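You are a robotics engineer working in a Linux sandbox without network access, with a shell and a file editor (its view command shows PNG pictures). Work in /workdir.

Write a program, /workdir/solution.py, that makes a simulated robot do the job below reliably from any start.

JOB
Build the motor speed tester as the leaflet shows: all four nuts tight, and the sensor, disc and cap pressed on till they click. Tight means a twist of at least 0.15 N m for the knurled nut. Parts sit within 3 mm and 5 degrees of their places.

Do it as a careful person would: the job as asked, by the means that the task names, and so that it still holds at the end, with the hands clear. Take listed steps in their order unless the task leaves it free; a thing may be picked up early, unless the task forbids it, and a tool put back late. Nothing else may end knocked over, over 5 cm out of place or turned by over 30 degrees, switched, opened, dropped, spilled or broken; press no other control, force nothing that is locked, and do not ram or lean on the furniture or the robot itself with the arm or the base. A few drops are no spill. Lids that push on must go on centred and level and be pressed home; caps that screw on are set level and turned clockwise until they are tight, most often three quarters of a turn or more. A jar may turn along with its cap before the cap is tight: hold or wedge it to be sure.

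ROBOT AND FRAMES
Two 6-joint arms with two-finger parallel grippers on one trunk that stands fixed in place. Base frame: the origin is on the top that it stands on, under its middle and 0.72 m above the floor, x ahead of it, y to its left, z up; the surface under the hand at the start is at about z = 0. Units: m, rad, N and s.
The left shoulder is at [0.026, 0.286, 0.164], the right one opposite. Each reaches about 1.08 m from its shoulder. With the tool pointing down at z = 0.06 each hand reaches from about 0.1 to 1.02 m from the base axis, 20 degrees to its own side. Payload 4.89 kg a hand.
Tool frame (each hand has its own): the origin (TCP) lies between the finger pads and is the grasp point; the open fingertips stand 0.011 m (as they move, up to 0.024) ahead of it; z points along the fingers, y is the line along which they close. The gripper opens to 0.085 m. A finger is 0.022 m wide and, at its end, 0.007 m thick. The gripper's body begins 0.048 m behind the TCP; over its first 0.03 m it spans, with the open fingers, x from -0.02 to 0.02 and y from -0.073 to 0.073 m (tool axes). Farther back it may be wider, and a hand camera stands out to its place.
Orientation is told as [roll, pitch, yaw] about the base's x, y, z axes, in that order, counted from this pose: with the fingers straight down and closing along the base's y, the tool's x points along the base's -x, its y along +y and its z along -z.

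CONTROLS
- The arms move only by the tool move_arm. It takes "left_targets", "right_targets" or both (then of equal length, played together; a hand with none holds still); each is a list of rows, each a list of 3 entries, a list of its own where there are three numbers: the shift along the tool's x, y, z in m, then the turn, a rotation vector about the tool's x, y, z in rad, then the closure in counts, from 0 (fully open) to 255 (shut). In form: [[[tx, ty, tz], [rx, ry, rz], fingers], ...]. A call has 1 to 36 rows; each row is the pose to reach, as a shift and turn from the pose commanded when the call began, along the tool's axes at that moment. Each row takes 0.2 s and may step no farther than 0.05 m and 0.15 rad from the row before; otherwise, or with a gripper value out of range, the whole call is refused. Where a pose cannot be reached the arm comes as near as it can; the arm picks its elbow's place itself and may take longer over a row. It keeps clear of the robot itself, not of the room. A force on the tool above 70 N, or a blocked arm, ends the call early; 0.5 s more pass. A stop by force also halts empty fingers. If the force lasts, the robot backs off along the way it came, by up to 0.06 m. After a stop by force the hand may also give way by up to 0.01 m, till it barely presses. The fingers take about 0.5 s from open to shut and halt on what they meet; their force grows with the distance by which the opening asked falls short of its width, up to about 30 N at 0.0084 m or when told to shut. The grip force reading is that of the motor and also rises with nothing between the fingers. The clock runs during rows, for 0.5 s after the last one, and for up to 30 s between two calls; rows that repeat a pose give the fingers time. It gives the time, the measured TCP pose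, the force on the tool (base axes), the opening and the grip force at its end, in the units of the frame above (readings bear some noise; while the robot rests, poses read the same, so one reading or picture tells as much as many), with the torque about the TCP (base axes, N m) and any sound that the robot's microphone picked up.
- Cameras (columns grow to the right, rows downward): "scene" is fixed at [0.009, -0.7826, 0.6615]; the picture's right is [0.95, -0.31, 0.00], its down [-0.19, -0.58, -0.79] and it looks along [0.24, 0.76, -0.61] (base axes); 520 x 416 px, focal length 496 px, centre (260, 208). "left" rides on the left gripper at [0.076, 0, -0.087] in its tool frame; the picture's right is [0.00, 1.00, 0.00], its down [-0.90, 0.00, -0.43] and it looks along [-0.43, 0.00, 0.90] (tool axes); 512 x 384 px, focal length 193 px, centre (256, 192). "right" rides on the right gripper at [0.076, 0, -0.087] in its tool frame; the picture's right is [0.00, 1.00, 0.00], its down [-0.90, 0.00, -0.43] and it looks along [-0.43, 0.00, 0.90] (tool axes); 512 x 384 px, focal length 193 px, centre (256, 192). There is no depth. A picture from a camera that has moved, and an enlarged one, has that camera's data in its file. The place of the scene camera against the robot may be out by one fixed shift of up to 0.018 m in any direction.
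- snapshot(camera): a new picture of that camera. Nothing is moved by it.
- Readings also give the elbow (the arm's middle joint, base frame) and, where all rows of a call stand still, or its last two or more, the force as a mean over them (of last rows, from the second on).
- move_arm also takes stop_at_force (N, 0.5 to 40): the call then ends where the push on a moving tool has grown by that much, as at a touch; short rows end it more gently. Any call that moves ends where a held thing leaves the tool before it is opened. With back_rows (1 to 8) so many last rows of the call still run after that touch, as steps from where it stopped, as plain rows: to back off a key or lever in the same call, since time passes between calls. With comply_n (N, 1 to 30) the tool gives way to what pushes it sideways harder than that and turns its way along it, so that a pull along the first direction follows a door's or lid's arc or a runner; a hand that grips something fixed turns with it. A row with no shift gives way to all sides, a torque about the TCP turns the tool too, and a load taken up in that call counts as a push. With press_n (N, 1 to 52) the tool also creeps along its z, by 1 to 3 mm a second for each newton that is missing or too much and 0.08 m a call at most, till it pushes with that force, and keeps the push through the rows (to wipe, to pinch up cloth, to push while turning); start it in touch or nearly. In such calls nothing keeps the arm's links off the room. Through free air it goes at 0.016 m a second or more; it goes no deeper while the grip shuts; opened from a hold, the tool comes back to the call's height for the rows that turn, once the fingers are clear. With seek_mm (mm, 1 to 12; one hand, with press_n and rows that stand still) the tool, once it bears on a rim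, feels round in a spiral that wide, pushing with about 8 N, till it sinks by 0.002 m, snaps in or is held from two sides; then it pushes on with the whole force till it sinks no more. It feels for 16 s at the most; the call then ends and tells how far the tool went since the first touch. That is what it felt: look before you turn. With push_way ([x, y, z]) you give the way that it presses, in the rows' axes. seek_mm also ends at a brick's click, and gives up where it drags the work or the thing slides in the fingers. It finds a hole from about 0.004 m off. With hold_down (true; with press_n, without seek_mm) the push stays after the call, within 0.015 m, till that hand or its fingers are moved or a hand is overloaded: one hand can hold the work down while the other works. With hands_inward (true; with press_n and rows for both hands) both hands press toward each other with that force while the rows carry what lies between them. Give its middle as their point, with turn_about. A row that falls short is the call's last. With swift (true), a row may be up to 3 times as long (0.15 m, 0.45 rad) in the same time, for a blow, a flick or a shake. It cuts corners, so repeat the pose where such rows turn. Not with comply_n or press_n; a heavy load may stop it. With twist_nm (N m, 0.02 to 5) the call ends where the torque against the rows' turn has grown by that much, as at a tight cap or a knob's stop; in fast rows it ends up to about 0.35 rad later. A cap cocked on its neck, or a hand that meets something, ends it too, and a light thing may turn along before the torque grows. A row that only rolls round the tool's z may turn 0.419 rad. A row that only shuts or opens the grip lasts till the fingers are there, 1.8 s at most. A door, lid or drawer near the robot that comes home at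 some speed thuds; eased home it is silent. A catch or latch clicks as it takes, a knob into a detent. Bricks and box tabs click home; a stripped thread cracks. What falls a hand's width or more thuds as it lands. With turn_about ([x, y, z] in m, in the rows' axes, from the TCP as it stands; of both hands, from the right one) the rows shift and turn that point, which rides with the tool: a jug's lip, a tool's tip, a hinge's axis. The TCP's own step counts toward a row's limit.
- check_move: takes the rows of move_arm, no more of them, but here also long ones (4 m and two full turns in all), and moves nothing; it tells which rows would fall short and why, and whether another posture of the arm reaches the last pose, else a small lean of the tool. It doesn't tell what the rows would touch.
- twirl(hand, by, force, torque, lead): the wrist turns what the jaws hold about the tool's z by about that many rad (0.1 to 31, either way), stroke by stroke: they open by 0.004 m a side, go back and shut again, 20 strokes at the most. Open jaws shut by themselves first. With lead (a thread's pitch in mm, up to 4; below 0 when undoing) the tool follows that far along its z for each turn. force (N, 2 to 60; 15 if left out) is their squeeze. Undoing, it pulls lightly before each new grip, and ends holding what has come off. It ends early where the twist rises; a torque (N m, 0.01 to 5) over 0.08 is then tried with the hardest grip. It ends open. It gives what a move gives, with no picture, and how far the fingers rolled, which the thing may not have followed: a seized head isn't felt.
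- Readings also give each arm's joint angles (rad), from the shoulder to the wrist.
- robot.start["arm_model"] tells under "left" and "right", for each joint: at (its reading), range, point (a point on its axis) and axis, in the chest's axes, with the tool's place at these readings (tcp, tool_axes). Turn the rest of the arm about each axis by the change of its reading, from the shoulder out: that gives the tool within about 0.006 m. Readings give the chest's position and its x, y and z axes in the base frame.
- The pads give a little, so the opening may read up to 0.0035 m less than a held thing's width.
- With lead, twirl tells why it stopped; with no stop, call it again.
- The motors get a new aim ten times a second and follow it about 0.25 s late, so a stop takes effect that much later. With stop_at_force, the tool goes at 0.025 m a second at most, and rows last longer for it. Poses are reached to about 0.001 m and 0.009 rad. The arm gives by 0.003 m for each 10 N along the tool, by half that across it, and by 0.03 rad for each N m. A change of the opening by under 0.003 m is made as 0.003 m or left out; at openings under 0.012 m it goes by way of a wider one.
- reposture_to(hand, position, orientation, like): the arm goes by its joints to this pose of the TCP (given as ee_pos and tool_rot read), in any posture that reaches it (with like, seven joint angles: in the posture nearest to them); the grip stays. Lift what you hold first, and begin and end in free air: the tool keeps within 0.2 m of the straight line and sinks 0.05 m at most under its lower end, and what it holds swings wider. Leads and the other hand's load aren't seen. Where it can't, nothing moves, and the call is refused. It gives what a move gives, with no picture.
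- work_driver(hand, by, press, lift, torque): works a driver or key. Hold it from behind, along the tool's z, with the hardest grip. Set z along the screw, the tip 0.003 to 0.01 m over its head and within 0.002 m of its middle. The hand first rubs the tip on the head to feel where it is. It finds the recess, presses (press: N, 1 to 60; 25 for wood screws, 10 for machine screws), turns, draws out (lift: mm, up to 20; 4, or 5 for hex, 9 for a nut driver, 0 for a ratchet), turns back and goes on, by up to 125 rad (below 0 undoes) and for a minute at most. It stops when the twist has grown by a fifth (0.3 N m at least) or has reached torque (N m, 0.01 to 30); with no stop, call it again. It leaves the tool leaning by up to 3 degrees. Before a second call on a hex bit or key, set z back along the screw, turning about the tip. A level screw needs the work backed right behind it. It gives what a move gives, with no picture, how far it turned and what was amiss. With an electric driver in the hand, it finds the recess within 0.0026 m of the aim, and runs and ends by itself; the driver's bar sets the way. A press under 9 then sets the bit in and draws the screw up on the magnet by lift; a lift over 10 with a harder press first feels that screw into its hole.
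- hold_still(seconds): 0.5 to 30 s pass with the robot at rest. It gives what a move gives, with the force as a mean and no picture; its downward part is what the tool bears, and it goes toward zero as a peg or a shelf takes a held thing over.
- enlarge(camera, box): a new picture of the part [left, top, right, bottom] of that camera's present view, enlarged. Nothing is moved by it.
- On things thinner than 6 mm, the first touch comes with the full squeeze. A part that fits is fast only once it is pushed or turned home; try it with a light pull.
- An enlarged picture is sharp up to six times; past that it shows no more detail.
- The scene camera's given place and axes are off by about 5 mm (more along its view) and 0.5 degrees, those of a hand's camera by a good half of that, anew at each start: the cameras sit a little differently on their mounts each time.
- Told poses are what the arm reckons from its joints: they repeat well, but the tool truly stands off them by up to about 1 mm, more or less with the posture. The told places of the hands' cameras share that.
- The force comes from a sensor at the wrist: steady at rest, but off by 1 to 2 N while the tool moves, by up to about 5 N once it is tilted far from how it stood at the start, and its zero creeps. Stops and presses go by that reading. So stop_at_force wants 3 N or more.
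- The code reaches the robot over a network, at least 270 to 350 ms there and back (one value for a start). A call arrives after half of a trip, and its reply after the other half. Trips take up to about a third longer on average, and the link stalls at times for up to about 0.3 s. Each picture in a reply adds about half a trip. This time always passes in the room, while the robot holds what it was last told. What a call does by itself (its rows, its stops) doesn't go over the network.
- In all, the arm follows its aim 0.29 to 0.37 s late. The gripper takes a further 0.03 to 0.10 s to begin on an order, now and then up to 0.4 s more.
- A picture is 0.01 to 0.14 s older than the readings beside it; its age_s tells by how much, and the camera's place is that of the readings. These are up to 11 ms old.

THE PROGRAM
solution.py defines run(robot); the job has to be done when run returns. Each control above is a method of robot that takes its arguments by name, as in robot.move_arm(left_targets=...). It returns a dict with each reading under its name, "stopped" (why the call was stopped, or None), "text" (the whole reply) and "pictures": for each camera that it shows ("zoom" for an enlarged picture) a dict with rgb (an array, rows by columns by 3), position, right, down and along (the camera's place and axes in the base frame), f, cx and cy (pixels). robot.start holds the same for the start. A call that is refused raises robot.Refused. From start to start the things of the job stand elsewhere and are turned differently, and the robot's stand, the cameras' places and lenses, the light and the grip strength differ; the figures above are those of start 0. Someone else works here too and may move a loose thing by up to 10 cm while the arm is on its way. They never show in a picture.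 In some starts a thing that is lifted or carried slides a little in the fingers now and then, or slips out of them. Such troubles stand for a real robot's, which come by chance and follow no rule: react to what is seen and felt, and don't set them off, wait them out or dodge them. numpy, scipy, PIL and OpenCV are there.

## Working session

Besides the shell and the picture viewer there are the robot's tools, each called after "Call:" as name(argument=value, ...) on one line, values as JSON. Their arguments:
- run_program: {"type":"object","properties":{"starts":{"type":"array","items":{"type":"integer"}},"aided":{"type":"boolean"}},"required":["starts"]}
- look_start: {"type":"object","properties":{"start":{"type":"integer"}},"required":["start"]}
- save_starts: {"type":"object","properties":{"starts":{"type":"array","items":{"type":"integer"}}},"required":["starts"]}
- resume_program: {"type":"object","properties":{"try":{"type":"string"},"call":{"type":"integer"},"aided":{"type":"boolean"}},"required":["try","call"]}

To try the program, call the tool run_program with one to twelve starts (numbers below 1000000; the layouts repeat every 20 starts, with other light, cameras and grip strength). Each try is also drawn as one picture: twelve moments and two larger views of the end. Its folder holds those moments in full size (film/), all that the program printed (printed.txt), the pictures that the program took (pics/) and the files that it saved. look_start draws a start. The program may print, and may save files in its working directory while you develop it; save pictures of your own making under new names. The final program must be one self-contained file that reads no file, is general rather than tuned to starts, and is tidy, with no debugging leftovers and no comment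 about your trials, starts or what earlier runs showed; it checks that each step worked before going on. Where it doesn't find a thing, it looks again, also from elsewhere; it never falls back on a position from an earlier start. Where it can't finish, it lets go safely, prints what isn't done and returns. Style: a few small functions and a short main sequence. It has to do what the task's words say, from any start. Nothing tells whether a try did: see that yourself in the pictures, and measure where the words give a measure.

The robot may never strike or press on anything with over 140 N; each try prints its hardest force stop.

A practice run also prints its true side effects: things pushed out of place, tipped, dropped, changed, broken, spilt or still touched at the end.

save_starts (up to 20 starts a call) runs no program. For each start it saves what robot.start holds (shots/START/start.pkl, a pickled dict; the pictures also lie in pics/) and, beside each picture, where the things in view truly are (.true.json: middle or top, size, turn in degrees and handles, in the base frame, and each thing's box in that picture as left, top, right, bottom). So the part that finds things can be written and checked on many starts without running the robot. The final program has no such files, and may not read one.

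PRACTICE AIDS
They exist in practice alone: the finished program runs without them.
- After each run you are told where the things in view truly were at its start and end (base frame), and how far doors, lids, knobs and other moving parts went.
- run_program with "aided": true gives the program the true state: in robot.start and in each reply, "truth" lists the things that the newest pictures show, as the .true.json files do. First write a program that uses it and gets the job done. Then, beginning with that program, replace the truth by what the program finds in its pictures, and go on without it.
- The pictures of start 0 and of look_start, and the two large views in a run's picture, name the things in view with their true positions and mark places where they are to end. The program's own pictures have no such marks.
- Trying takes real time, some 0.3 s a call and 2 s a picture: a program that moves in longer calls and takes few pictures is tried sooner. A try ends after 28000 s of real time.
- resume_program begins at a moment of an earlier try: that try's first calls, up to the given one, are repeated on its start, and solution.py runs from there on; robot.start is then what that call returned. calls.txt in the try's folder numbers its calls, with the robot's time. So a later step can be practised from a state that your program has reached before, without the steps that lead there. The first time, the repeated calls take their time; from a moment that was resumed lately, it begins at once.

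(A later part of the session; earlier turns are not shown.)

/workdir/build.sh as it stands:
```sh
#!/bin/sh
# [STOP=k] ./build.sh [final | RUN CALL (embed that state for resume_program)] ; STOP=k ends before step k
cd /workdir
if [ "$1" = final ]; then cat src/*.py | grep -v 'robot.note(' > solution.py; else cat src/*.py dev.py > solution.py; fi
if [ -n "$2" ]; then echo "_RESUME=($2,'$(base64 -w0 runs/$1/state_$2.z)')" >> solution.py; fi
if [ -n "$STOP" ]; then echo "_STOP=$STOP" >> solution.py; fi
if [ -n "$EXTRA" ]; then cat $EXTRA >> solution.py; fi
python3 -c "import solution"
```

```bash
cd /workdir && cat src/c_vision.py
```

```text
# ---------------------------------------------------------------- pictures

MOUNT_SPREAD = np.array([0.003, 0.003, 0.006, 0.005, 0.005, 0.005])


class View:
    """A picture and its camera. The mount is the camera's error, shared by all its pictures."""

    def __init__(self, picture, mount, cover=()):
        self.told = np.eye(4)
        self.told[:3] = np.transpose([picture[k] for k in ("right", "down", "along", "position")])
        self.mount, self.focal, self.middle = mount, picture["f"], (picture["cx"], picture["cy"])
        self.cover = cover
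        self.colour = cv2.GaussianBlur(np.float32(picture["rgb"]), (0, 0), 0.8)
        tone = np.log(self.colour + 20)
        self.tone = 2 * tone - tone.mean(2, keepdims=True)
        self.field = edge_field(self.tone)
        self.clear = np.pad(np.ones(np.subtract(tone.shape[:2], 6), np.float32), 3)

    def mask(self, things):
        """Leave the part of the picture that these things cover out of account."""
        for thing in things:
            for block in thing.shape.blocks:
                points = moved(thing.pose, block)
                if self.depth(points).min() > 0.005:
                    cv2.fillConvexPoly(self.clear, cv2.convexHull(np.int32(self.pixels(points))), 0)

    @property
    def camera(self):
        return self.told @ nudge(self.mount)

    def depth(self, points):
        return moved(inv(self.camera), points)[..., 2]

    def pixels(self, points):
        seen = moved(inv(self.camera), points)
        return seen[..., :2] / np.maximum(seen[..., 2:], 1e-3) * self.focal + self.middle

    def normals(self, points, ways):
        """Where edges lie in the picture, and the directions across them."""
        at = self.pixels(points)
        along = self.pixels(points + 1e-4 * ways) - at
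        return at, along[..., ::-1] * [1, -1] / (np.linalg.norm(along, axis=-1, keepdims=True) + 1e-9)

    def visible(self, thing, others=()):
        points, eye = moved(thing.pose, thing.shape.edges), self.camera[:3, 3]
        seen = lookup(self.clear, self.pixels(points)[None])[0] > 0.99
        for other in (*self.cover, *others):
            seen &= ~other.hides(points, eye)
        return seen & ~thing.hides(points + thing.shape.smooth * (points - eye), eye)

    def shows_colour(self, thing):
        """Whether a smooth thing, whose outline alone tells little, has its tint here."""
        if not thing.shape.smooth:
            return True
        hue, z = thing.shape.tint
        spots = self.pixels(moved(thing.pose, rim(ring(0.007), z)))
        return tinted(lookup(self.colour, spots[None]), hue).mean() > 0.5


def lookup(image, pixels, way=cv2.INTER_LINEAR):
    return cv2.remap(image, np.float32(np.clip(pixels - 0.5, -9, 9999)), None, way)


def edge_field(tone):
    """Each pixel's edge as a vector at twice its normal's angle, of length 0 to 1."""
    gx, gy = cv2.Sobel(tone, -1, 1, 0) / 8, cv2.Sobel(tone, -1, 0, 1) / 8
    field = np.dstack([(gx * gx - gy * gy).sum(2), 2 * (gx * gy).sum(2)])
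    return field / (np.linalg.norm(field, axis=2, keepdims=True) + 0.0025)


def doubled(normals):
    x, y = normals[..., 0], normals[..., 1]
    return np.stack([x * x - y * y, 2 * x * y], -1)


def tinted(colour, hue):
    """How well colours match a strong hue (in degrees), from 0 to 1. Glare may be any hue."""
    hsv = cv2.cvtColor(np.float32(colour) / 255, cv2.COLOR_RGB2HSV)
    match = (np.clip(2 - abs(wrap(hsv[..., 0] - hue, 360)) / 16, 0, 1)
             * np.clip(hsv[..., 1] * 6 - 1.5, 0, 1))
    return np.maximum(match, 0.4 * (colour[..., 1] > 0.9 * np.percentile(colour[..., 1], 99.9)))


# ---------------------------------------------------------------- finding things on the table

CELL = 0.002


class Survey:
    """Pictures of the table, laid out flat at any height and searched for outlines."""

    def __init__(self, views, middle, ahead=0.7, aside=0.6):
        self.views, self.layers = views, {}
        self.grid = np.dstack(np.meshgrid(np.arange(-0.04, ahead, CELL),
                                          middle + np.arange(-aside, aside, CELL)))

    def flatten(self, z, picture_of, sharpness):
        """A mean of what the views show at height z, in which steep views weigh more; and where any does."""
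        points = np.dstack([self.grid, np.full(self.grid.shape[:2], z)])
        layer, total = 0, 0
        for view in self.views:
            at = view.pixels(points)
            steep = (view.camera[2, 3] - z) / np.linalg.norm(points - view.camera[:3, 3], axis=2)
            weight = np.float32(cv2.erode(lookup(view.clear, at), np.ones((5, 5))) * steep ** sharpness)
            layer, total = layer + np.atleast_3d(picture_of(view, at)) * weight[..., None], total + weight
        return layer / (total[..., None] + 1e-6), total > 0.01

    def edges(self, z):
        if z not in self.layers:
            self.layers[z] = self.flatten(z, lambda view, at: edge_field(lookup(view.tone, at)), 8)
        return self.layers[z]

    def tint(self, hue, z):
        def blots(view, at):
            return cv2.dilate(cv2.blur(tinted(lookup(view.colour, at), hue), (3, 3)), np.ones((9, 9)))

        return self.flatten(z, blots, 2)[0][..., 0]

    def match(self, shape, z, yaw):
        """How well the shape's outline fits at each place, turned so and standing at height z."""
        points = moved(pose(z=z, yaw=yaw), shape.edges)
        across = doubled(moved(pose(yaw=yaw + PI / 2), shape.ways))
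        margin = int(shape.radius / CELL) + 2
        rows, columns = self.grid.shape[:2]
        total = np.zeros((rows, columns), np.float32)
        for level in np.unique(points[:, 2].round(3)):
            field = np.pad(self.edges(level)[0].transpose(2, 0, 1), [(0, 0)] + [(margin, margin)] * 2)
            chosen = points[:, 2].round(3) == level
            cells = np.int32((points[chosen, :2] / CELL).round()) + margin
            for (i, j), weights in zip(cells, across[chosen] / len(points)):
                for plane, weight in zip(field, weights):
                    total = cv2.scaleAdd(plane[j:j + rows, i:i + columns], weight, total)
        return total

    def candidates(self, shape, count, heights=None):
        """The likeliest places of a shape, best first."""
        if count < 1:
            return []
        heights = heights or ((0.0, 0.012) if shape is PLATE else (0.0,))
        turns = max(1, int(min(shape.period, PI) * shape.radius / 0.004))
        trials = list(product(heights, np.arange(turns) * min(shape.period, PI) / turns))
        best, index = np.full(self.grid.shape[:2], -1, np.float32), 0
        for k, trial in enumerate(trials):
            score = self.match(shape, *trial)
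            best, index = np.maximum(best, score), np.where(score > best, k, index)
        if shape.tint:
            best *= np.minimum(1, 0.25 + self.tint(*shape.tint))
        best *= np.clip(2 - abs(self.grid[..., 1] - self.grid[..., 1].mean()) / 0.32, 0.7, 1)
        found = []
        for _ in range(count):
            j, i = np.unravel_index(best.argmax(), best.shape)
            found.append(Thing(shape, pose(*self.grid[j, i], *trials[index[j, i]]), best[j, i]))
            cv2.circle(best, (i, j), int(max(0.012, 0.6 * shape.radius) / CELL), -1, -1)
        return found

    def room(self, points):
        """How far each of these points lies from anything that shows on the table."""
        edges, seen = self.edges(0.0)
        bare = seen & (np.linalg.norm(cv2.blur(edges, (2, 2)), axis=2) < 0.4)
        room = CELL * cv2.distanceTransform(np.uint8(bare), cv2.DIST_L2, 3)
        return lookup(room, (points[None, :, :2] - self.grid[0, 0]) / CELL + 0.5)[0]


# ---------------------------------------------------------------- measuring things

def rate(poses, points, ways, view, blur):
    """For each pose, the sum of the edges met by an outline, and how many of its points show."""
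    field = cv2.GaussianBlur(view.field, (0, 0), blur)
    turns = poses[:, :3, :3].transpose(0, 2, 1)
    at, across = view.normals(points @ turns + poses[:, None, :3, 3], ways @ turns)
    clear = lookup(view.clear, at)
    return ((lookup(field, at) * doubled(across)).sum(2) * clear).sum(1), clear.sum(1)


def search(thing, views, spread, others=()):
    """Move a thing to the best of many poses round it; spread bounds each of the six ways."""
    dice = np.random.default_rng(0)
    best = thing.pose
    for scale in 1.0, 0.4, 0.15:
        steps = dice.uniform(-scale, scale, (1500, 6)) * spread
        poses = np.tile(np.eye(4), (len(steps), 1, 1))
        poses[:, :3, :3], poses[:, :3, 3] = Rotation.from_rotvec(steps[:, 3:]).as_matrix(), steps[:, :3]
        poses, total = best @ thing.pivot @ poses @ inv(thing.pivot), 0
        for view in views:
            seen = view.visible(thing, others)
            if seen.any():
                blur = 0.7 + 0.1 * scale * max(spread[:3]) * view.focal / view.depth(best[:3, 3])
                total = total + rate(poses, thing.shape.edges[seen], thing.shape.ways[seen], view, blur)[0]
        best = poses[np.argmax(total)]
    thing.pose = best


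def nearest_edges(view, points, ways, reach):
    """The picture's edge next to each point: its place, its normal and whether there is one."""
    at, across = view.normals(points, ways)
    offsets = np.arange(-reach - 1.25, reach + 1.3, 0.25)
    colours = lookup(view.colour, at[:, None] + offsets[:, None] * across[:, None], cv2.INTER_CUBIC)
    change = colours[:, 8:] - colours[:, :-8]
    slope = np.linalg.norm(2 * change - change.mean(2, keepdims=True), axis=2)
    slope /= colours.mean((1, 2))[:, None] + 20
    before, here, after, offsets = slope[:, :-2], slope[:, 1:-1], slope[:, 2:], offsets[5:-5]
    merit = ((here >= before) & (here > after)) * here * np.exp(-(offsets / reach) ** 2)
    pick = np.arange(len(at)), merit.argmax(1)
    shift = offsets[pick[1]] + 0.125 * (after - before)[pick] / (2 * here - before - after + 1e-9)[pick]
    return at + np.clip(shift, -reach, reach)[:, None] * across, across, merit[pick] > 0.05


def solve(misfit, values, prior, sigma):
    """One round of least squares that heeds the prior and pays little heed to stray edges."""
    free = np.flatnonzero(sigma)
    misses, ways = misfit(values), np.eye(len(values))[free]
    slopes = np.transpose([(misfit(values + 1e-5 * way) - misses) / 1e-5 for way in ways])
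    stiffness, step = np.take(sigma, free) ** -2.0, np.zeros(len(free))
    for _ in range(12):
        weighed = slopes.T / (0.1 + (misses + slopes @ step) ** 2)
        step = -np.linalg.solve(weighed @ slopes + np.diag(stiffness),
                                weighed @ misses + stiffness * (values - prior)[free])
    return values + step @ ways


def snap(thing, views, spread, others):
    """Fit a thing to the edges in the pictures, and score it by the share of its outline found."""
    start, step = thing.pose @ thing.pivot, np.zeros(6)

    def misfit(step):
        thing.pose = start @ nudge(step) @ inv(thing.pivot)
        return np.concatenate([((view.pixels(moved(thing.pose, points)) - at) * across).sum(1) / reach
                               for view, points, at, across, reach in pairs] + [[]])

    for leeway in np.geomspace(0.0015, 0.0003, 7):
        pairs, shown = [], 0
        for view in views:
            seen = view.visible(thing, others)
            if seen.any():
                points, ways = thing.shape.edges[seen], thing.shape.ways[seen] @ thing.pose[:3, :3].T
                reach = 1 + leeway * view.focal / view.depth(moved(thing.pose, points.mean(0)))
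                at, across, found = nearest_edges(view, moved(thing.pose, points), ways, reach)
                pairs.append((view, points[found], at[found], across[found], reach))
                shown += seen.sum()
        step = solve(misfit, step, 0, spread)
        misses = misfit(step)
    thing.score = (abs(misses) < 0.5).sum() / max(shown, 0.25 * len(thing.shape.edges))


def measure(thing, views, spread=None, others=()):
    """A copy of the thing, where the pictures show it."""
    thing, spread = replace(thing), spread or thing.shape.play
    search(thing, views, spread, others)
    snap(thing, views, spread, others)
    return thing


def calibrate(thing, views):
    """Fit the camera's mount, and the thing's place, so that all pictures of the thing agree."""
    mount, start, edges = views[0].mount, thing.pose, thing.shape.edges
    copies = [measure(thing, [view], (0.01, 0.01, 0.012, 0.01, 0.01, 0.06)) for view in views]
    best = max(copy.score for copy in copies)
    wanted = [(view, view.pixels(moved(copy.pose, edges)))
              for view, copy in zip(views, copies) if copy.score > 0.6 * best]

    def misfit(values):
        mount[:], thing.pose = values[:6], start @ nudge(values[6:])
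        return np.concatenate([(view.pixels(moved(thing.pose, edges)) - at).ravel() / view.focal * 100
                               for view, at in wanted])

    values = np.r_[mount, np.zeros(6)]
    for _ in range(4):
        values = solve(misfit, values, 0, np.r_[MOUNT_SPREAD, 0.02, 0.02, 0, 0, 0, 0.2])
    misfit(values)


def key_merits(thing, views):
    """The turns of a thing that its outline leaves open, and how well its key fits in each."""
    turns = np.arange(0, 2 * PI - 0.01, thing.shape.period)
    poses = np.array([thing.pose @ pose(yaw=turn) for turn in turns])
    merits = sum(rate(poses, *thing.shape.key, view, 0.0002 * view.focal / view.depth(poses[0, :3, 3]))[0]
                 for view in views)
    return poses, merits / len(thing.shape.key[0])


def find_mat(view):
    """The y of the middle of the blue mat."""
    x, y = np.meshgrid(np.arange(0.05, 0.7, 0.01), np.arange(-1.2, 1.2, 0.01), indexing="ij")
    points = np.dstack([x, y, 0 * x])
    red, green, blue = lookup(view.colour, view.pixels(points)).transpose(2, 0, 1)
    blueness = (blue - np.maximum(red, 0.7 * green)) / (blue + red + 10)
    mat = (blueness > 0.72 * np.percentile(blueness, 97)) & (blue < 200)
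    cover = np.convolve(mat.sum(0), np.ones(54), "same")
    return y[0, cover >= 0.97 * cover.max()].mean()


def find_leaflets(views, middle):
    """The leaflets that stand behind and beside the mat."""
    places = np.array(list(product(np.arange(0.35, 0.65, 0.005), middle + np.arange(-0.8, 0.8, 0.01))))
    poses = np.tile(np.eye(4), (len(places), 1, 1))
    poses[:, :2, 3] = places
    met, shown = np.sum([rate(poses, LEAFLET.edges[::3], LEAFLET.ways[::3], view, 1.5)
                         for view in views], axis=0)
    merit, found = met / (shown + 10), []
    while merit.max() > 0:
        best = merit.argmax()
        merit[abs(places[:, 1] - places[best, 1]) < 0.45] = 0
        found.append(measure(Thing(LEAFLET, poses[best]), views, (0.02, 0.03, 0, 0, 0, 0.07)))
    return found
```

```bash
cd /workdir && cat src/e_bench.py dev.py; ls runs; grep '^##' runs/020_start21/log.txt | cut -c1-200
```

```text
# ---------------------------------------------------------------- the bench

CAMERA = pose(-0.076, 0, 0.087)
TURNS = np.arange(24) * PI / 12
SAFE_Z = 0.145
STATIONS = (0.24, -0.29), (0.46, -0.29), (0.46, 0), (0.24, 0), (0.46, 0.29), (0.24, 0.29)
PARTS = {BOARD: 1, PLATE: 1, NUT: 4, MOTOR: 1, SENSOR: 1, DISC: 1, CAP: 1}
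SEEN = 0.45


class Bench:
    """The working arm, its camera, and all that is known to stand on the table."""

    def __init__(self, robot):
        self.robot, self.mount = robot, np.zeros(6)
        self.middle = find_mat(View(robot.start["pictures"]["scene"], np.zeros(6)))
        sides = ("left", "right") if self.middle > 0 else ("right", "left")
        self.arm, self.idle = (Arm(robot, side) for side in sides)
        self.lens = View(robot.start["pictures"][self.arm.side], self.mount)
        self.lens.told = inv(self.arm.hand) @ self.lens.told
        self.scenery, self.loose, self.tester, self.held = [], [], [], None
        self.hazards, self.survey, self.view, self.rounds = [], None, None, 0

    def things(self, but=None):
        return [thing for thing in self.scenery + self.loose + self.tester if thing is not but]

    def deck(self):
        """The part that tells best where the tester stands."""
        return [thing for thing in self.tester if thing.shape in (BASE, PLATE)][-1]

    def load(self, H):
        """What the hand holds, with the hand at H."""
        return [replace(self.held, pose=H @ self.held.pose)] if self.held else []

    def fingers(self, H):
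        return Thing(gripper(round(1000 * max(self.arm.opening, self.arm.read("opening")))), H)

    def clearance(self, H):
        return gap([self.fingers(H)] + self.load(H), self.things())

    def allows(self, H):
        """Whether the arm, with its load, can take this pose."""
        return (self.arm.reaches(H) and gap(self.load(H), self.arm.body(H)) > 0.02
                and self.arm.swings_clear(H, self.things() + self.hazards))

    def go(self, H):
        """Travel to H, high enough for the hand and its load to clear everything."""
        hang = max([0.025] + [-moved(t.pose, t.shape.skin)[:, 2].min() for t in self.load(pose())])
        for top in np.arange(SAFE_Z, 0.3, 0.02) + hang:
            ends = [raised(P, max(0, top - P[2, 3])) for P in (self.arm.aim, H)]
            if all(self.clearance(P) > 0.015 for P in self.arm.route(*ends)):
                break
        self.arm.travel(H, top)

    def look(self, thing=None, margin=0.012):
        """A picture from the hand; enlarged on the thing, if one is given."""
        arm = self.arm
        if thing is None:
            picture = self.robot.snapshot(camera=arm.side)["pictures"][arm.side]
        else:
            points = moved(inv(arm.hand) @ thing.pose, thing.shape.edges)
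            at, size = self.lens.pixels(points), np.array(self.lens.clear.shape[::-1])
            pad = margin * self.lens.focal / self.lens.depth(points).mean()
            half = np.clip(np.ptp(at, axis=0) / 2 + pad, size / 12, size / 2)
            middle = np.clip((at.min(0) + at.max(0)) / 2, half, size - half)
            box = [int(side) for side in np.r_[middle - half, middle + half]]
            picture = self.robot.enlarge(camera=arm.side, box=box)["pictures"]["zoom"]
        hand = Thing(gripper(max(0, round(1000 * arm.read("opening")) - 2)), arm.hand)
        return View(picture, self.mount, [hand] + arm.body(arm.hand))

    def viewpoint(self, thing, roll=0.0, rise=0.0, aside=0.0):
        """A free pose of the hand, with about that roll, whose camera looks down on the thing."""
        top = moved(thing.pose, [0, 0, thing.shape.height])
        height = rise + max(0.26 - top[2], 0.14, 2 * thing.shape.radius)
        options = []
        for yaw, lean, up in product(TURNS, (0, 0.2, 0.4, 0.6), (0, 0.1)):
            H = pose(*top, yaw, lean) @ pose(-0.1 * height, aside, height + up) @ inv(CAMERA)
            if self.arm.posture(H):
                options.append((4 * lean + 30 * up + abs(self.arm.posture(H)[1] - roll), H))
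        for _, H in sorted(options, key=lambda option: option[0]):
            if self.allows(H) and self.clearance(H) > 0.02:
                return H
        raise Failed(f"there is no place from which to look at the {thing.shape.name}")

    def spot(self, thing, spread=None, margin=0.012):
        """The thing where a new picture from here shows it, or None."""
        self.view = self.look(thing, margin)
        seen = measure(thing, [self.view], spread, self.things(but=thing) + self.load(self.arm.hand))
        return seen if seen.score > SEEN and self.view.shows_colour(seen) else None

    def inspect(self, thing, spread=None):
        """The thing where it is seen from close above, if need be from two sides, or None."""
        for roll in 0, 1.6:
            self.go(self.viewpoint(thing, roll))
            if seen := self.spot(thing, spread, 0.03 if thing.shape.radius < 0.04 else 0.012):
                return seen

    def place_tester(self, deck):
        """Move the whole tester along with its deck."""
        shift = deck.pose @ inv(self.deck().pose)
        if abs(yaw_of(shift)) > PI / 2:
            shift = deck.pose @ pose(yaw=PI) @ inv(self.deck().pose)
        for thing in self.tester:
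            thing.pose = shift @ thing.pose

    def follow_tester(self):
        deck = self.spot(self.deck(), (0.004, 0.004, 0.002, 0, 0, 0.03))
        if not deck:
            raise Failed("the tester is not where it was")
        self.place_tester(deck)

    def calibrate_on(self, thing):
        views = []
        for stance in (0, 0.1, 0), (-1.6, 0, 0), (0, 0, 0.07), (0, 0, -0.07), (1.6, 0, 0):
            self.go(self.viewpoint(thing, *stance))
            views.append(self.look(thing, 0.02))
        calibrate(thing, views)

    def look_round(self):
        """Picture the table from the robot's middle outward, as far as the shoulder swings clear."""
        views, shift = [], 0.03 * np.sin(np.array([2, 1]) * self.rounds)
        self.rounds += 1
        for x, y in STATIONS + shift:
            H = pose(x, self.middle - self.arm.sign * y, 0.38, 0, 0.18) @ inv(CAMERA)
            if self.allows(H):
                self.go(H)
                views.append(self.look())
                views[-1].mask(views[-1].cover + self.load(H))
                near = Survey(views, self.arm.shoulder[1], 0.45, 0.4)
                self.hazards = [thing for shape, least in ((BASE, 0.42), (MOTOR, 0.5))
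                                for thing in near.candidates(shape, 1) if thing.score > least]
        if not self.scenery:
            leaflets = find_leaflets(views, self.middle)
            self.scenery = leaflets + [Thing(WALL, leaflet.pose) for leaflet in leaflets]
        for view in views:
            view.mask([thing for thing in self.scenery if thing.shape is LEAFLET])
        return views

    def find_tester(self, views):
        survey, play = Survey(views, self.middle), (0.01, 0.01, 0.008, 0, 0, 0.06)
        if not self.tester:
            for guess in survey.candidates(BASE, 4):
                if base := self.inspect(guess, play):
                    self.tester = [Thing(BASE, pose(*base.pose[:2, 3], 0, yaw_of(base.pose)))]
                    return self.calibrate_on(self.deck())
        else:
            deck = self.deck()
            for guess in [replace(deck)] + survey.candidates(deck.shape, 3, [deck.pose[2, 3].round(3)]):
                self.place_tester(guess)
                if seen := self.inspect(deck, play):
                    return self.place_tester(seen)
        raise Failed("the base is not to be seen")

    def take_stock(self):
        """Look round, find the tester, and list the parts that still lie loose."""
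        views = self.look_round()
        posts = [part for part in self.loose if part.shape is POST and part.pose[2, 3] < 0.004]
        self.loose = []
        self.find_tester(views)
        for view in views:
            view.mask(self.tester)
        self.survey, self.hazards = Survey(views, self.middle), []
        taken = [thing.shape for thing in self.tester + self.load(pose())]
        for shape, count in PARTS.items():
            self.loose += self.survey.candidates(shape, count - taken.count(shape))
        if taken.count(POST) < 4:
            self.loose += posts + [Thing(POST, self.loose[0].pose @ pose(x / 1000, y / 1000, 0.008))
                                   for x, y in PEGS]

    def guesses(self, shape):
        """Where parts of this shape are believed to lie, and then where else they might."""
        known = [part for part in self.loose if part.shape is shape]
        yield from known
        for guess in self.survey.candidates(shape, len(known) + 2):
            if guess.score > 0.3 and all(apart(guess.pose, part.pose) > 0.01 for part in known):
                self.loose.append(guess)
                yield guess

    def find(self, guesses):
        """The first of these loose parts that is truly there, as seen from close by."""
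        for part in guesses:
            if seen := self.inspect(part):
                part.pose = seen.pose
                if len(part.shape.key[0]):
                    poses, merits = key_merits(part, [self.view])
                    part.pose = poses[merits.argmax()]
                return part
            self.loose.remove(part)
        raise Failed("the part is not where it was")


# ---------------------------------------------------------------- development only
import pickle as _pk, time as _time, traceback as _tb, sys as _sys
_R=[None]
def _fmt(x):
    if isinstance(x,Thing):
        P=x.pose; return f"<{x.shape.name} {(P[:3,3]*1000).round(1).tolist()} yaw{np.degrees(yaw_of(P)):.1f} tilt{np.degrees(tilt_of(P)):.1f} s{x.score:.2f}>"
    if isinstance(x,np.ndarray): return str(x.round(4).tolist())
    return str(x)
class _Logged:
    def __init__(s, robot):
        s._r=robot; s.start=robot.start; s.Refused=robot.Refused; s._n=0; s._f=open('log.txt','w'); s.truth=robot.start.get('truth'); s.last=None
    def note(s,*a):
        print('##',*map(_fmt,a),file=s._f,flush=True)
    def __getattr__(s,name):
        fn=getattr(s._r,name)
        def call(**kw):
            s._n+=1
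            short={k:(f'{len(v)} rows last {np.round(v[-1][0],4).tolist()} {np.round(v[-1][1],3).tolist()} {v[-1][2]}' if k.endswith('targets') else v) for k,v in kw.items()}
            st=[f.name for f in _tb.extract_stack()[:-1] if f.name not in('w','run','call','follow','<module>','<listcomp>') and 'solution' in f.filename]
            print(f'[{s._n}] {name} {short} <{"/".join(st[-3:])}> cpu={_time.process_time():.0f}',file=s._f)
            try: r=fn(**kw)
            except Exception as e:
                print('   EXC',e,file=s._f,flush=True); raise
            side=next((k[:-8] for k in kw if k.endswith('_targets')),kw.get('hand'))
            skip=('joint angles','elbow','chest')+(('left_' if side=='right' else 'right_',) if side else ())
            if name not in('snapshot','enlarge'): print('    '+' | '.join(l for l in r['text'].split('\n') if l and not any(k in l for k in skip)).replace(f'{side}_',''),file=s._f,flush=True)
            for k,p in r.get('pictures',{}).items():
                q={a:b for a,b in p.items()}; q['rgb']=cv2.imencode('.jpg',p['rgb'][...,::-1],[1,97])[1]; q['n']=s._n; q['kind']=k; q['truth']=r.get('truth'); q['hand']=s.last
                with open('pics.pkl','ab') as f: _pk.dump(q,f)
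            if 'left_ee_pos' in r: s.last={k:v for k,v in r.items() if k.startswith(('left_','right_'))}
            if r.get('truth'): s.truth=r['truth']
            return r
        return call
_vinit=View.__init__
def _vi(s,picture,mount,cover=()):
    _vinit(s,picture,mount,cover); s.n=_R[0]._n if _R[0] else 0
View.__init__=_vi
_measure=measure
def measure(thing,views,spread=None,others=()):
    r=_measure(thing,views,spread,others)
    if thing.shape is not LEAFLET:
        d=step_to(thing.pose@thing.pivot,r.pose@thing.pivot)
        _R[0].note('M',_sys._getframe(2 if _sys._getframe(1).f_code.co_name=='spot' else 1).f_code.co_name,[v.n for v in views],r,'d',(d[:3]*1000).round(1),np.degrees(d[3:]).round(1))
        with open('fits.pkl','ab') as f: _pk.dump(dict(who=_sys._getframe(1).f_code.co_name,n=[v.n for v in views],name=thing.shape.name,before=thing.pose,pose=r.pose,pivot=thing.pivot,score=r.score,mount=views[0].mount.copy(),spread=spread,others=[(o.shape.name,o.pose) for o in others]),f)
    return r
_cal=calibrate
def calibrate(thing,views):
    _cal(thing,views); _R[0].note('CAL',thing,(views[0].mount*1000).round(1))
_km=key_merits
def key_merits(thing,views):
    r=_km(thing,views); _R[0].note('KEY',thing.shape.name,np.sort(r[1])[::-1][:3].round(2)); return r
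def _finit(s,*a):
    Exception.__init__(s,*a); _R[0].note('FAILED',*a)
Failed.__init__=_finit
class _P(_pk.Pickler):
    def persistent_id(s,o):
        if isinstance(o,Shape) and o.name!='hand': return ('shape',o.name)
        if isinstance(o,_Logged): return ('robot',)
        if isinstance(o,(Bench,Arm,Thing,View)) and False: return None
        if isinstance(o,type) and o.__module__==__name__: return ('cls',o.__name__)
        if isinstance(o,Survey):
            e,seen=o.edges(0.0); return ('survey',o.grid[0,0],o.grid.shape,np.packbits(seen&(np.linalg.norm(cv2.blur(e,(2,2)),axis=2)<.4)))
class _U(_pk.Unpickler):
    def persistent_load(s,p):
        if p[0]=='shape': return next(v for v in globals().values() if isinstance(v,Shape) and v.name==p[1])
        if p[0]=='cls': return globals()[p[1]]
        if p[0]=='survey':
            o=Survey([],0); n,m,_=p[2]; o.grid=p[1]+CELL*np.dstack(np.meshgrid(np.arange(m),np.arange(n))); o.layers[0.0]=np.zeros((n,m,2),np.float32),np.unpackbits(p[3])[:n*m].reshape(n,m)>0; return o
        return _R[0] if p[0]=='robot' else None
def _state(bench):
    import copy
    b=copy.copy(bench); b.view=None; b.arm=copy.copy(b.arm); b.idle=copy.copy(b.idle); b.arm.reply=b.idle.reply=None
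    b.lens=copy.copy(b.lens); b.lens.colour=b.lens.tone=b.lens.field=None; b.lens.clear=np.uint8(b.lens.clear)
    import io,zlib
    h=io.BytesIO(); _P(h).dump(b); open(f'state_{_R[0]._n}.z','wb').write(zlib.compress(h.getvalue()))
_fit=fit
def fit(bench,step,again):
    _R[0].note('STEP',len(bench.tester),step.shape.name,'after call',_R[0]._n,'t',bench.arm.reply['time']); _state(bench)
    if _STOP and len(bench.tester)>=_STOP: raise _Stop
    return _fit(bench,step,again)
class _Stop(Exception): pass
_STOP=None
_ts=Bench.take_stock
def _ts2(s):
    _ts(s); _R[0].note('STOCK',*[f'{t.shape.name[:5]}({t.pose[0,3]*1000:.0f},{t.pose[1,3]*1000:.0f}){t.score:.2f}' for t in s.loose if t.shape is not POST])
Bench.take_stock=_ts2
_RESUME=None
_Bench=Bench
_binit=Bench.__init__
def _bi(s,robot):
    if _RESUME is None: return _binit(s,robot)
    import io,zlib,base64
    b=_U(io.BytesIO(zlib.decompress(base64.b64decode(_RESUME[1])))).load(); robot._n=_RESUME[0]
    b.arm.reply=b.idle.reply=robot.start; robot.last={k:v for k,v in robot.start.items() if k.startswith(('left_','right_'))}
    s.__dict__.update(b.__dict__); s.__dict__.setdefault('rounds',1); STEPS[:]=STEPS[len(s.tester)-1:]
    s.survey.candidates=lambda *a:[]
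Bench.__init__=_bi
_run=run
def run(robot):
    _R[0]=_Logged(robot)
    with suppress(_Stop): _run(_R[0])
002_start1
003_start7
004_start7
005_start7
006_start1
007_start27
007_start7
008_start2
009_start7
011_start40
011_start41
011_start42
011_start43
011_start44
011_start45
011_start46
011_start47
011_start48
011_start49
012_start41
012_start45
012_start48
013_start41
013_start45
013_start46
013_start48
013_start50
013_start51
013_start52
013_start53
013_start54
013_start55
013_start56
013_start57
014_start27
014_start7
015_start13
015_start7
016_start7
017_start13
017_start31
017_start7
018_start25
018_start27
018_start31
018_start32
018_start33
019_start21
019_start26
019_start30
020_start21
020_start30
## M inspect [16] <base [263.3, 455.5, 0.9] yaw164.5 tilt0.0 s0.94> d [-1.9, 2.1, 0.9] [0.0, 0.0, -0.6]
## M calibrate [18] <base [263.9, 455.4, 0.9] yaw164.5 tilt0.3 s0.99> d [-0.5, -0.0, 0.9] [-0.1, 0.2, -0.0]
## M calibrate [20] <base [263.6, 459.0, 0.9] yaw164.5 tilt0.2 s0.98> d [0.7, -3.5, 0.9] [0.2, 0.1, -0.0]
## M calibrate [22] <base [263.8, 455.4, 0.9] yaw164.5 tilt0.3 s0.96> d [-0.5, -0.0, 0.9] [-0.0, 0.3, -0.0]
## M calibrate [24] <base [263.2, 456.1, 0.4] yaw164.5 tilt0.3 s0.98> d [0.3, -0.5, 0.4] [-0.1, 0.3, -0.0]
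## M calibrate [26] <base [265.6, 455.0, 0.5] yaw164.5 tilt0.3 s0.99> d [-2.3, -0.1, 0.5] [-0.2, 0.2, -0.0]
## CAL <base [265.0, 457.3, 0.0] yaw164.5 tilt0.0 s0.00> [-0.5, 2.6, 2.1, 2.7, 2.1, 1.5]
## STOCK peg b(390,672)0.70 top p(474,412)0.91 nut(218,602)0.94 nut(214,766)0.91 nut(310,564)0.91 nut(190,668)0.91 motor(314,206)0.60 senso(260,274)0.67 disc(350,310)0.61 cap(386,210)0.86
## DRAG <base [265.0, 457.3, 0.0] yaw-15.5 tilt0.0 s0.00> 23 <base [317.7, 512.1, 0.0] yaw-72.2 tilt0.0 s0.00> <base [-71.0, 25.0, 69.7] yaw0.0 tilt37.2 s0.00> <nut [218.0, 602.0, 0.0] yaw0.0 tilt0.0 
## M inspect [28] <nut [217.7, 601.9, 0.0] yaw0.0 tilt0.0 s1.00> d [-0.3, -0.1, 0.0] [0.0, 0.0, 0.0]
## M grasp [31] <nut [217.8, 602.2, 0.0] yaw0.0 tilt0.0 s0.98> d [0.1, 0.3, 0.0] [0.0, 0.0, 0.0]
## M inspect [42] <nut [308.9, 564.2, 0.0] yaw0.0 tilt0.0 s1.00> d [-1.1, 0.2, 0.0] [0.0, 0.0, 0.0]
## M grasp [45] <nut [308.9, 564.3, 0.0] yaw0.0 tilt0.0 s1.00> d [0.0, 0.1, 0.0] [0.0, 0.0, 0.0]
## M grasp [57] <base [265.2, 457.6, 0.0] yaw-15.5 tilt0.0 s0.84> d [0.0, 0.4, 0.0] [0.0, 0.0, 0.0]
## M inspect [81] <base [318.4, 512.4, 0.2] yaw-72.2 tilt0.0 s0.97> d [0.0, 0.0, 0.2] [0.0, 0.0, -0.0]
## STOCK peg b(390,672)0.63 top p(474,412)0.90 nut(270,650)0.94 nut(390,560)0.93 nut(216,766)0.91 nut(190,670)0.90 motor(314,206)0.64 senso(260,274)0.67 disc(350,310)0.59 cap(386,210)0.86
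## STEP 1 post after call 81 t 185.3
```

```bash
cd /workdir && nproc && echo 'ATTEMPTS=4' > x_att.py && EXTRA=x_att.py ./build.sh && tail -2 solution.py
```

```text
2
    with suppress(_Stop): _run(_R[0])
ATTEMPTS=4
```

Call:
run_program(starts=[61,72])

```text
start 61: the program ran to its end; ended at 992 s after 337 calls; force stops 0; side effects: none; picture: runs/021_start61/film.png
truly, at the start (base frame, m): steel base middle [0.265, 0.457, 0.06], turned -16.0 degrees; square post middle [0.383, 0.703, 0.053], turned -121.0 degrees; square post middle [0.42, 0.68, 0.053], turned -121.0 degrees; square post middle [0.36, 0.665, 0.053], turned -121.0 degrees; square post middle [0.397, 0.642, 0.053], turned -121.0 degrees; top plate middle [0.474, 0.412, 0.019], turned 87.0 degrees; test motor middle [0.315, 0.205, 0.059], turned -12.0 degrees; speed sensor middle [0.261, 0.275, 0.01], turned 178.0 degrees; striped disc middle [0.349, 0.309, 0.009], turned -91.0 degrees; shaft cap middle [0.387, 0.209, 0.01], turned -166.0 degrees; knurled nut middle [0.19, 0.669, 0.007], turned -8.0 degrees; knurled nut middle [0.215, 0.766, 0.007], turned 110.0 degrees; knurled nut middle [0.218, 0.602, 0.007], turned 34.0 degrees; knurled nut middle [0.309, 0.564, 0.007], turned -15.0 degrees; peg board middle [0.39, 0.673, 0.013], turned -121.0 degrees; speed tester leaflet middle [0.639, 0.564, 0.133], turned -90.0 degrees
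truly, at the end (base frame, m): steel base middle [0.316, 0.511, 0.06], turned -72.0 degrees; square post middle [0.365, 0.442, 0.059], turned -161.0 degrees; square post middle [0.317, 0.427, 0.059], turned -71.0 degrees; square post middle [0.313, 0.594, 0.059], turned -161.0 degrees; square post middle [0.267, 0.578, 0.059], turned -72.0 degrees; top plate middle [0.315, 0.51, 0.112], turned 109.0 degrees; test motor middle [0.315, 0.205, 0.059], turned -12.0 degrees; speed sensor middle [0.261, 0.275, 0.01], turned 178.0 degrees; striped disc middle [0.349, 0.309, 0.009], turned -91.0 degrees; shaft cap middle [0.387, 0.209, 0.01], turned -166.0 degrees; knurled nut middle [0.295, 0.413, 0.011], turned -58.0 degrees; knurled nut middle [0.267, 0.579, 0.119], turned 3.0 degrees; knurled nut middle [0.27, 0.655, 0.007], turned -12.0 degrees; knurled nut middle [0.39, 0.566, 0.007], turned 30.0 degrees; peg board middle [0.39, 0.673, 0.013], turned -121.0 degrees; plate rest middle [0.486, 0.442, 0.006], turned -82.0 degrees
While at the nut: the nut is not on its seat.
While at the nut: the nut does not go in.
While at the nut: the nut does not go in.
While at the nut: the nut does not go in.
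Not fitted: nut, nut, nut, nut, motor, sensor, disc, cap

start 72: the program ran to its end; ended at 1509 s after 441 calls; force stops 0; side effects: ts nut1 is still touched; picture: runs/021_start72/film.png
truly, at the start (base frame, m): steel base middle [0.365, 0.519, 0.06], turned -85.0 degrees; square post middle [0.398, 0.733, 0.053], turned -64.0 degrees; square post middle [0.438, 0.753, 0.053], turned -64.0 degrees; square post middle [0.418, 0.694, 0.053], turned -64.0 degrees; square post middle [0.457, 0.713, 0.053], turned -64.0 degrees; top plate middle [0.468, 0.485, 0.02], turned -90.0 degrees; test motor middle [0.236, 0.357, 0.059], turned 161.0 degrees; speed sensor middle [0.326, 0.333, 0.01], turned 128.0 degrees; shaft cap middle [0.389, 0.297, 0.01], turned 149.0 degrees; knurled nut middle [0.25, 0.56, 0.007], turned -100.0 degrees; knurled nut middle [0.226, 0.459, 0.007], turned 27.0 degrees; knurled nut middle [0.312, 0.688, 0.007], turned 119.0 degrees; knurled nut middle [0.197, 0.592, 0.007], turned -129.0 degrees; speed tester leaflet middle [0.633, 0.493, 0.133], turned -92.0 degrees; plate rest middle [0.468, 0.485, 0.006], turned -90.0 degrees; peg board middle [0.428, 0.723, 0.013], turned -64.0 degrees
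truly, at the end (base frame, m): steel base middle [0.365, 0.519, 0.06], turned -85.0 degrees; square post middle [0.346, 0.437, 0.059], turned -85.0 degrees; square post middle [0.333, 0.596, 0.059], turned -85.0 degrees; square post middle [0.395, 0.44, 0.059], turned -176.0 degrees; square post middle [0.383, 0.6, 0.059], turned -176.0 degrees; top plate middle [0.365, 0.519, 0.111], turned -86.0 degrees; test motor middle [0.463, 0.32, 0.059], turned -180.0 degrees; speed sensor middle [0.326, 0.333, 0.01], turned 128.0 degrees; shaft cap middle [0.389, 0.297, 0.01], turned 149.0 degrees; knurled nut middle [0.383, 0.6, 0.119], turned 178.0 degrees; knurled nut middle [0.381, 0.598, 0.175], turned 92.0 degrees; knurled nut middle [0.346, 0.437, 0.119], turned 78.0 degrees; knurled nut middle [0.396, 0.441, 0.119], turned -147.0 degrees; peg board middle [0.428, 0.723, 0.013], turned -64.0 degrees; plate rest middle [0.469, 0.485, 0.006], turned -90.0 degrees; speed tester leaflet middle [0.633, 0.493, 0.133], turned -92.0 degrees
While at the nut: the nut is not on its seat.
While at the nut: the nut is not on its seat.
While at the nut: the nut is not on its seat.
While at the nut: the nut is not on its seat.
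While at the nut: the nut does not go in.
While at the nut: the nut does not go in.
Not fitted: nut, nut, motor, sensor, disc, cap
```

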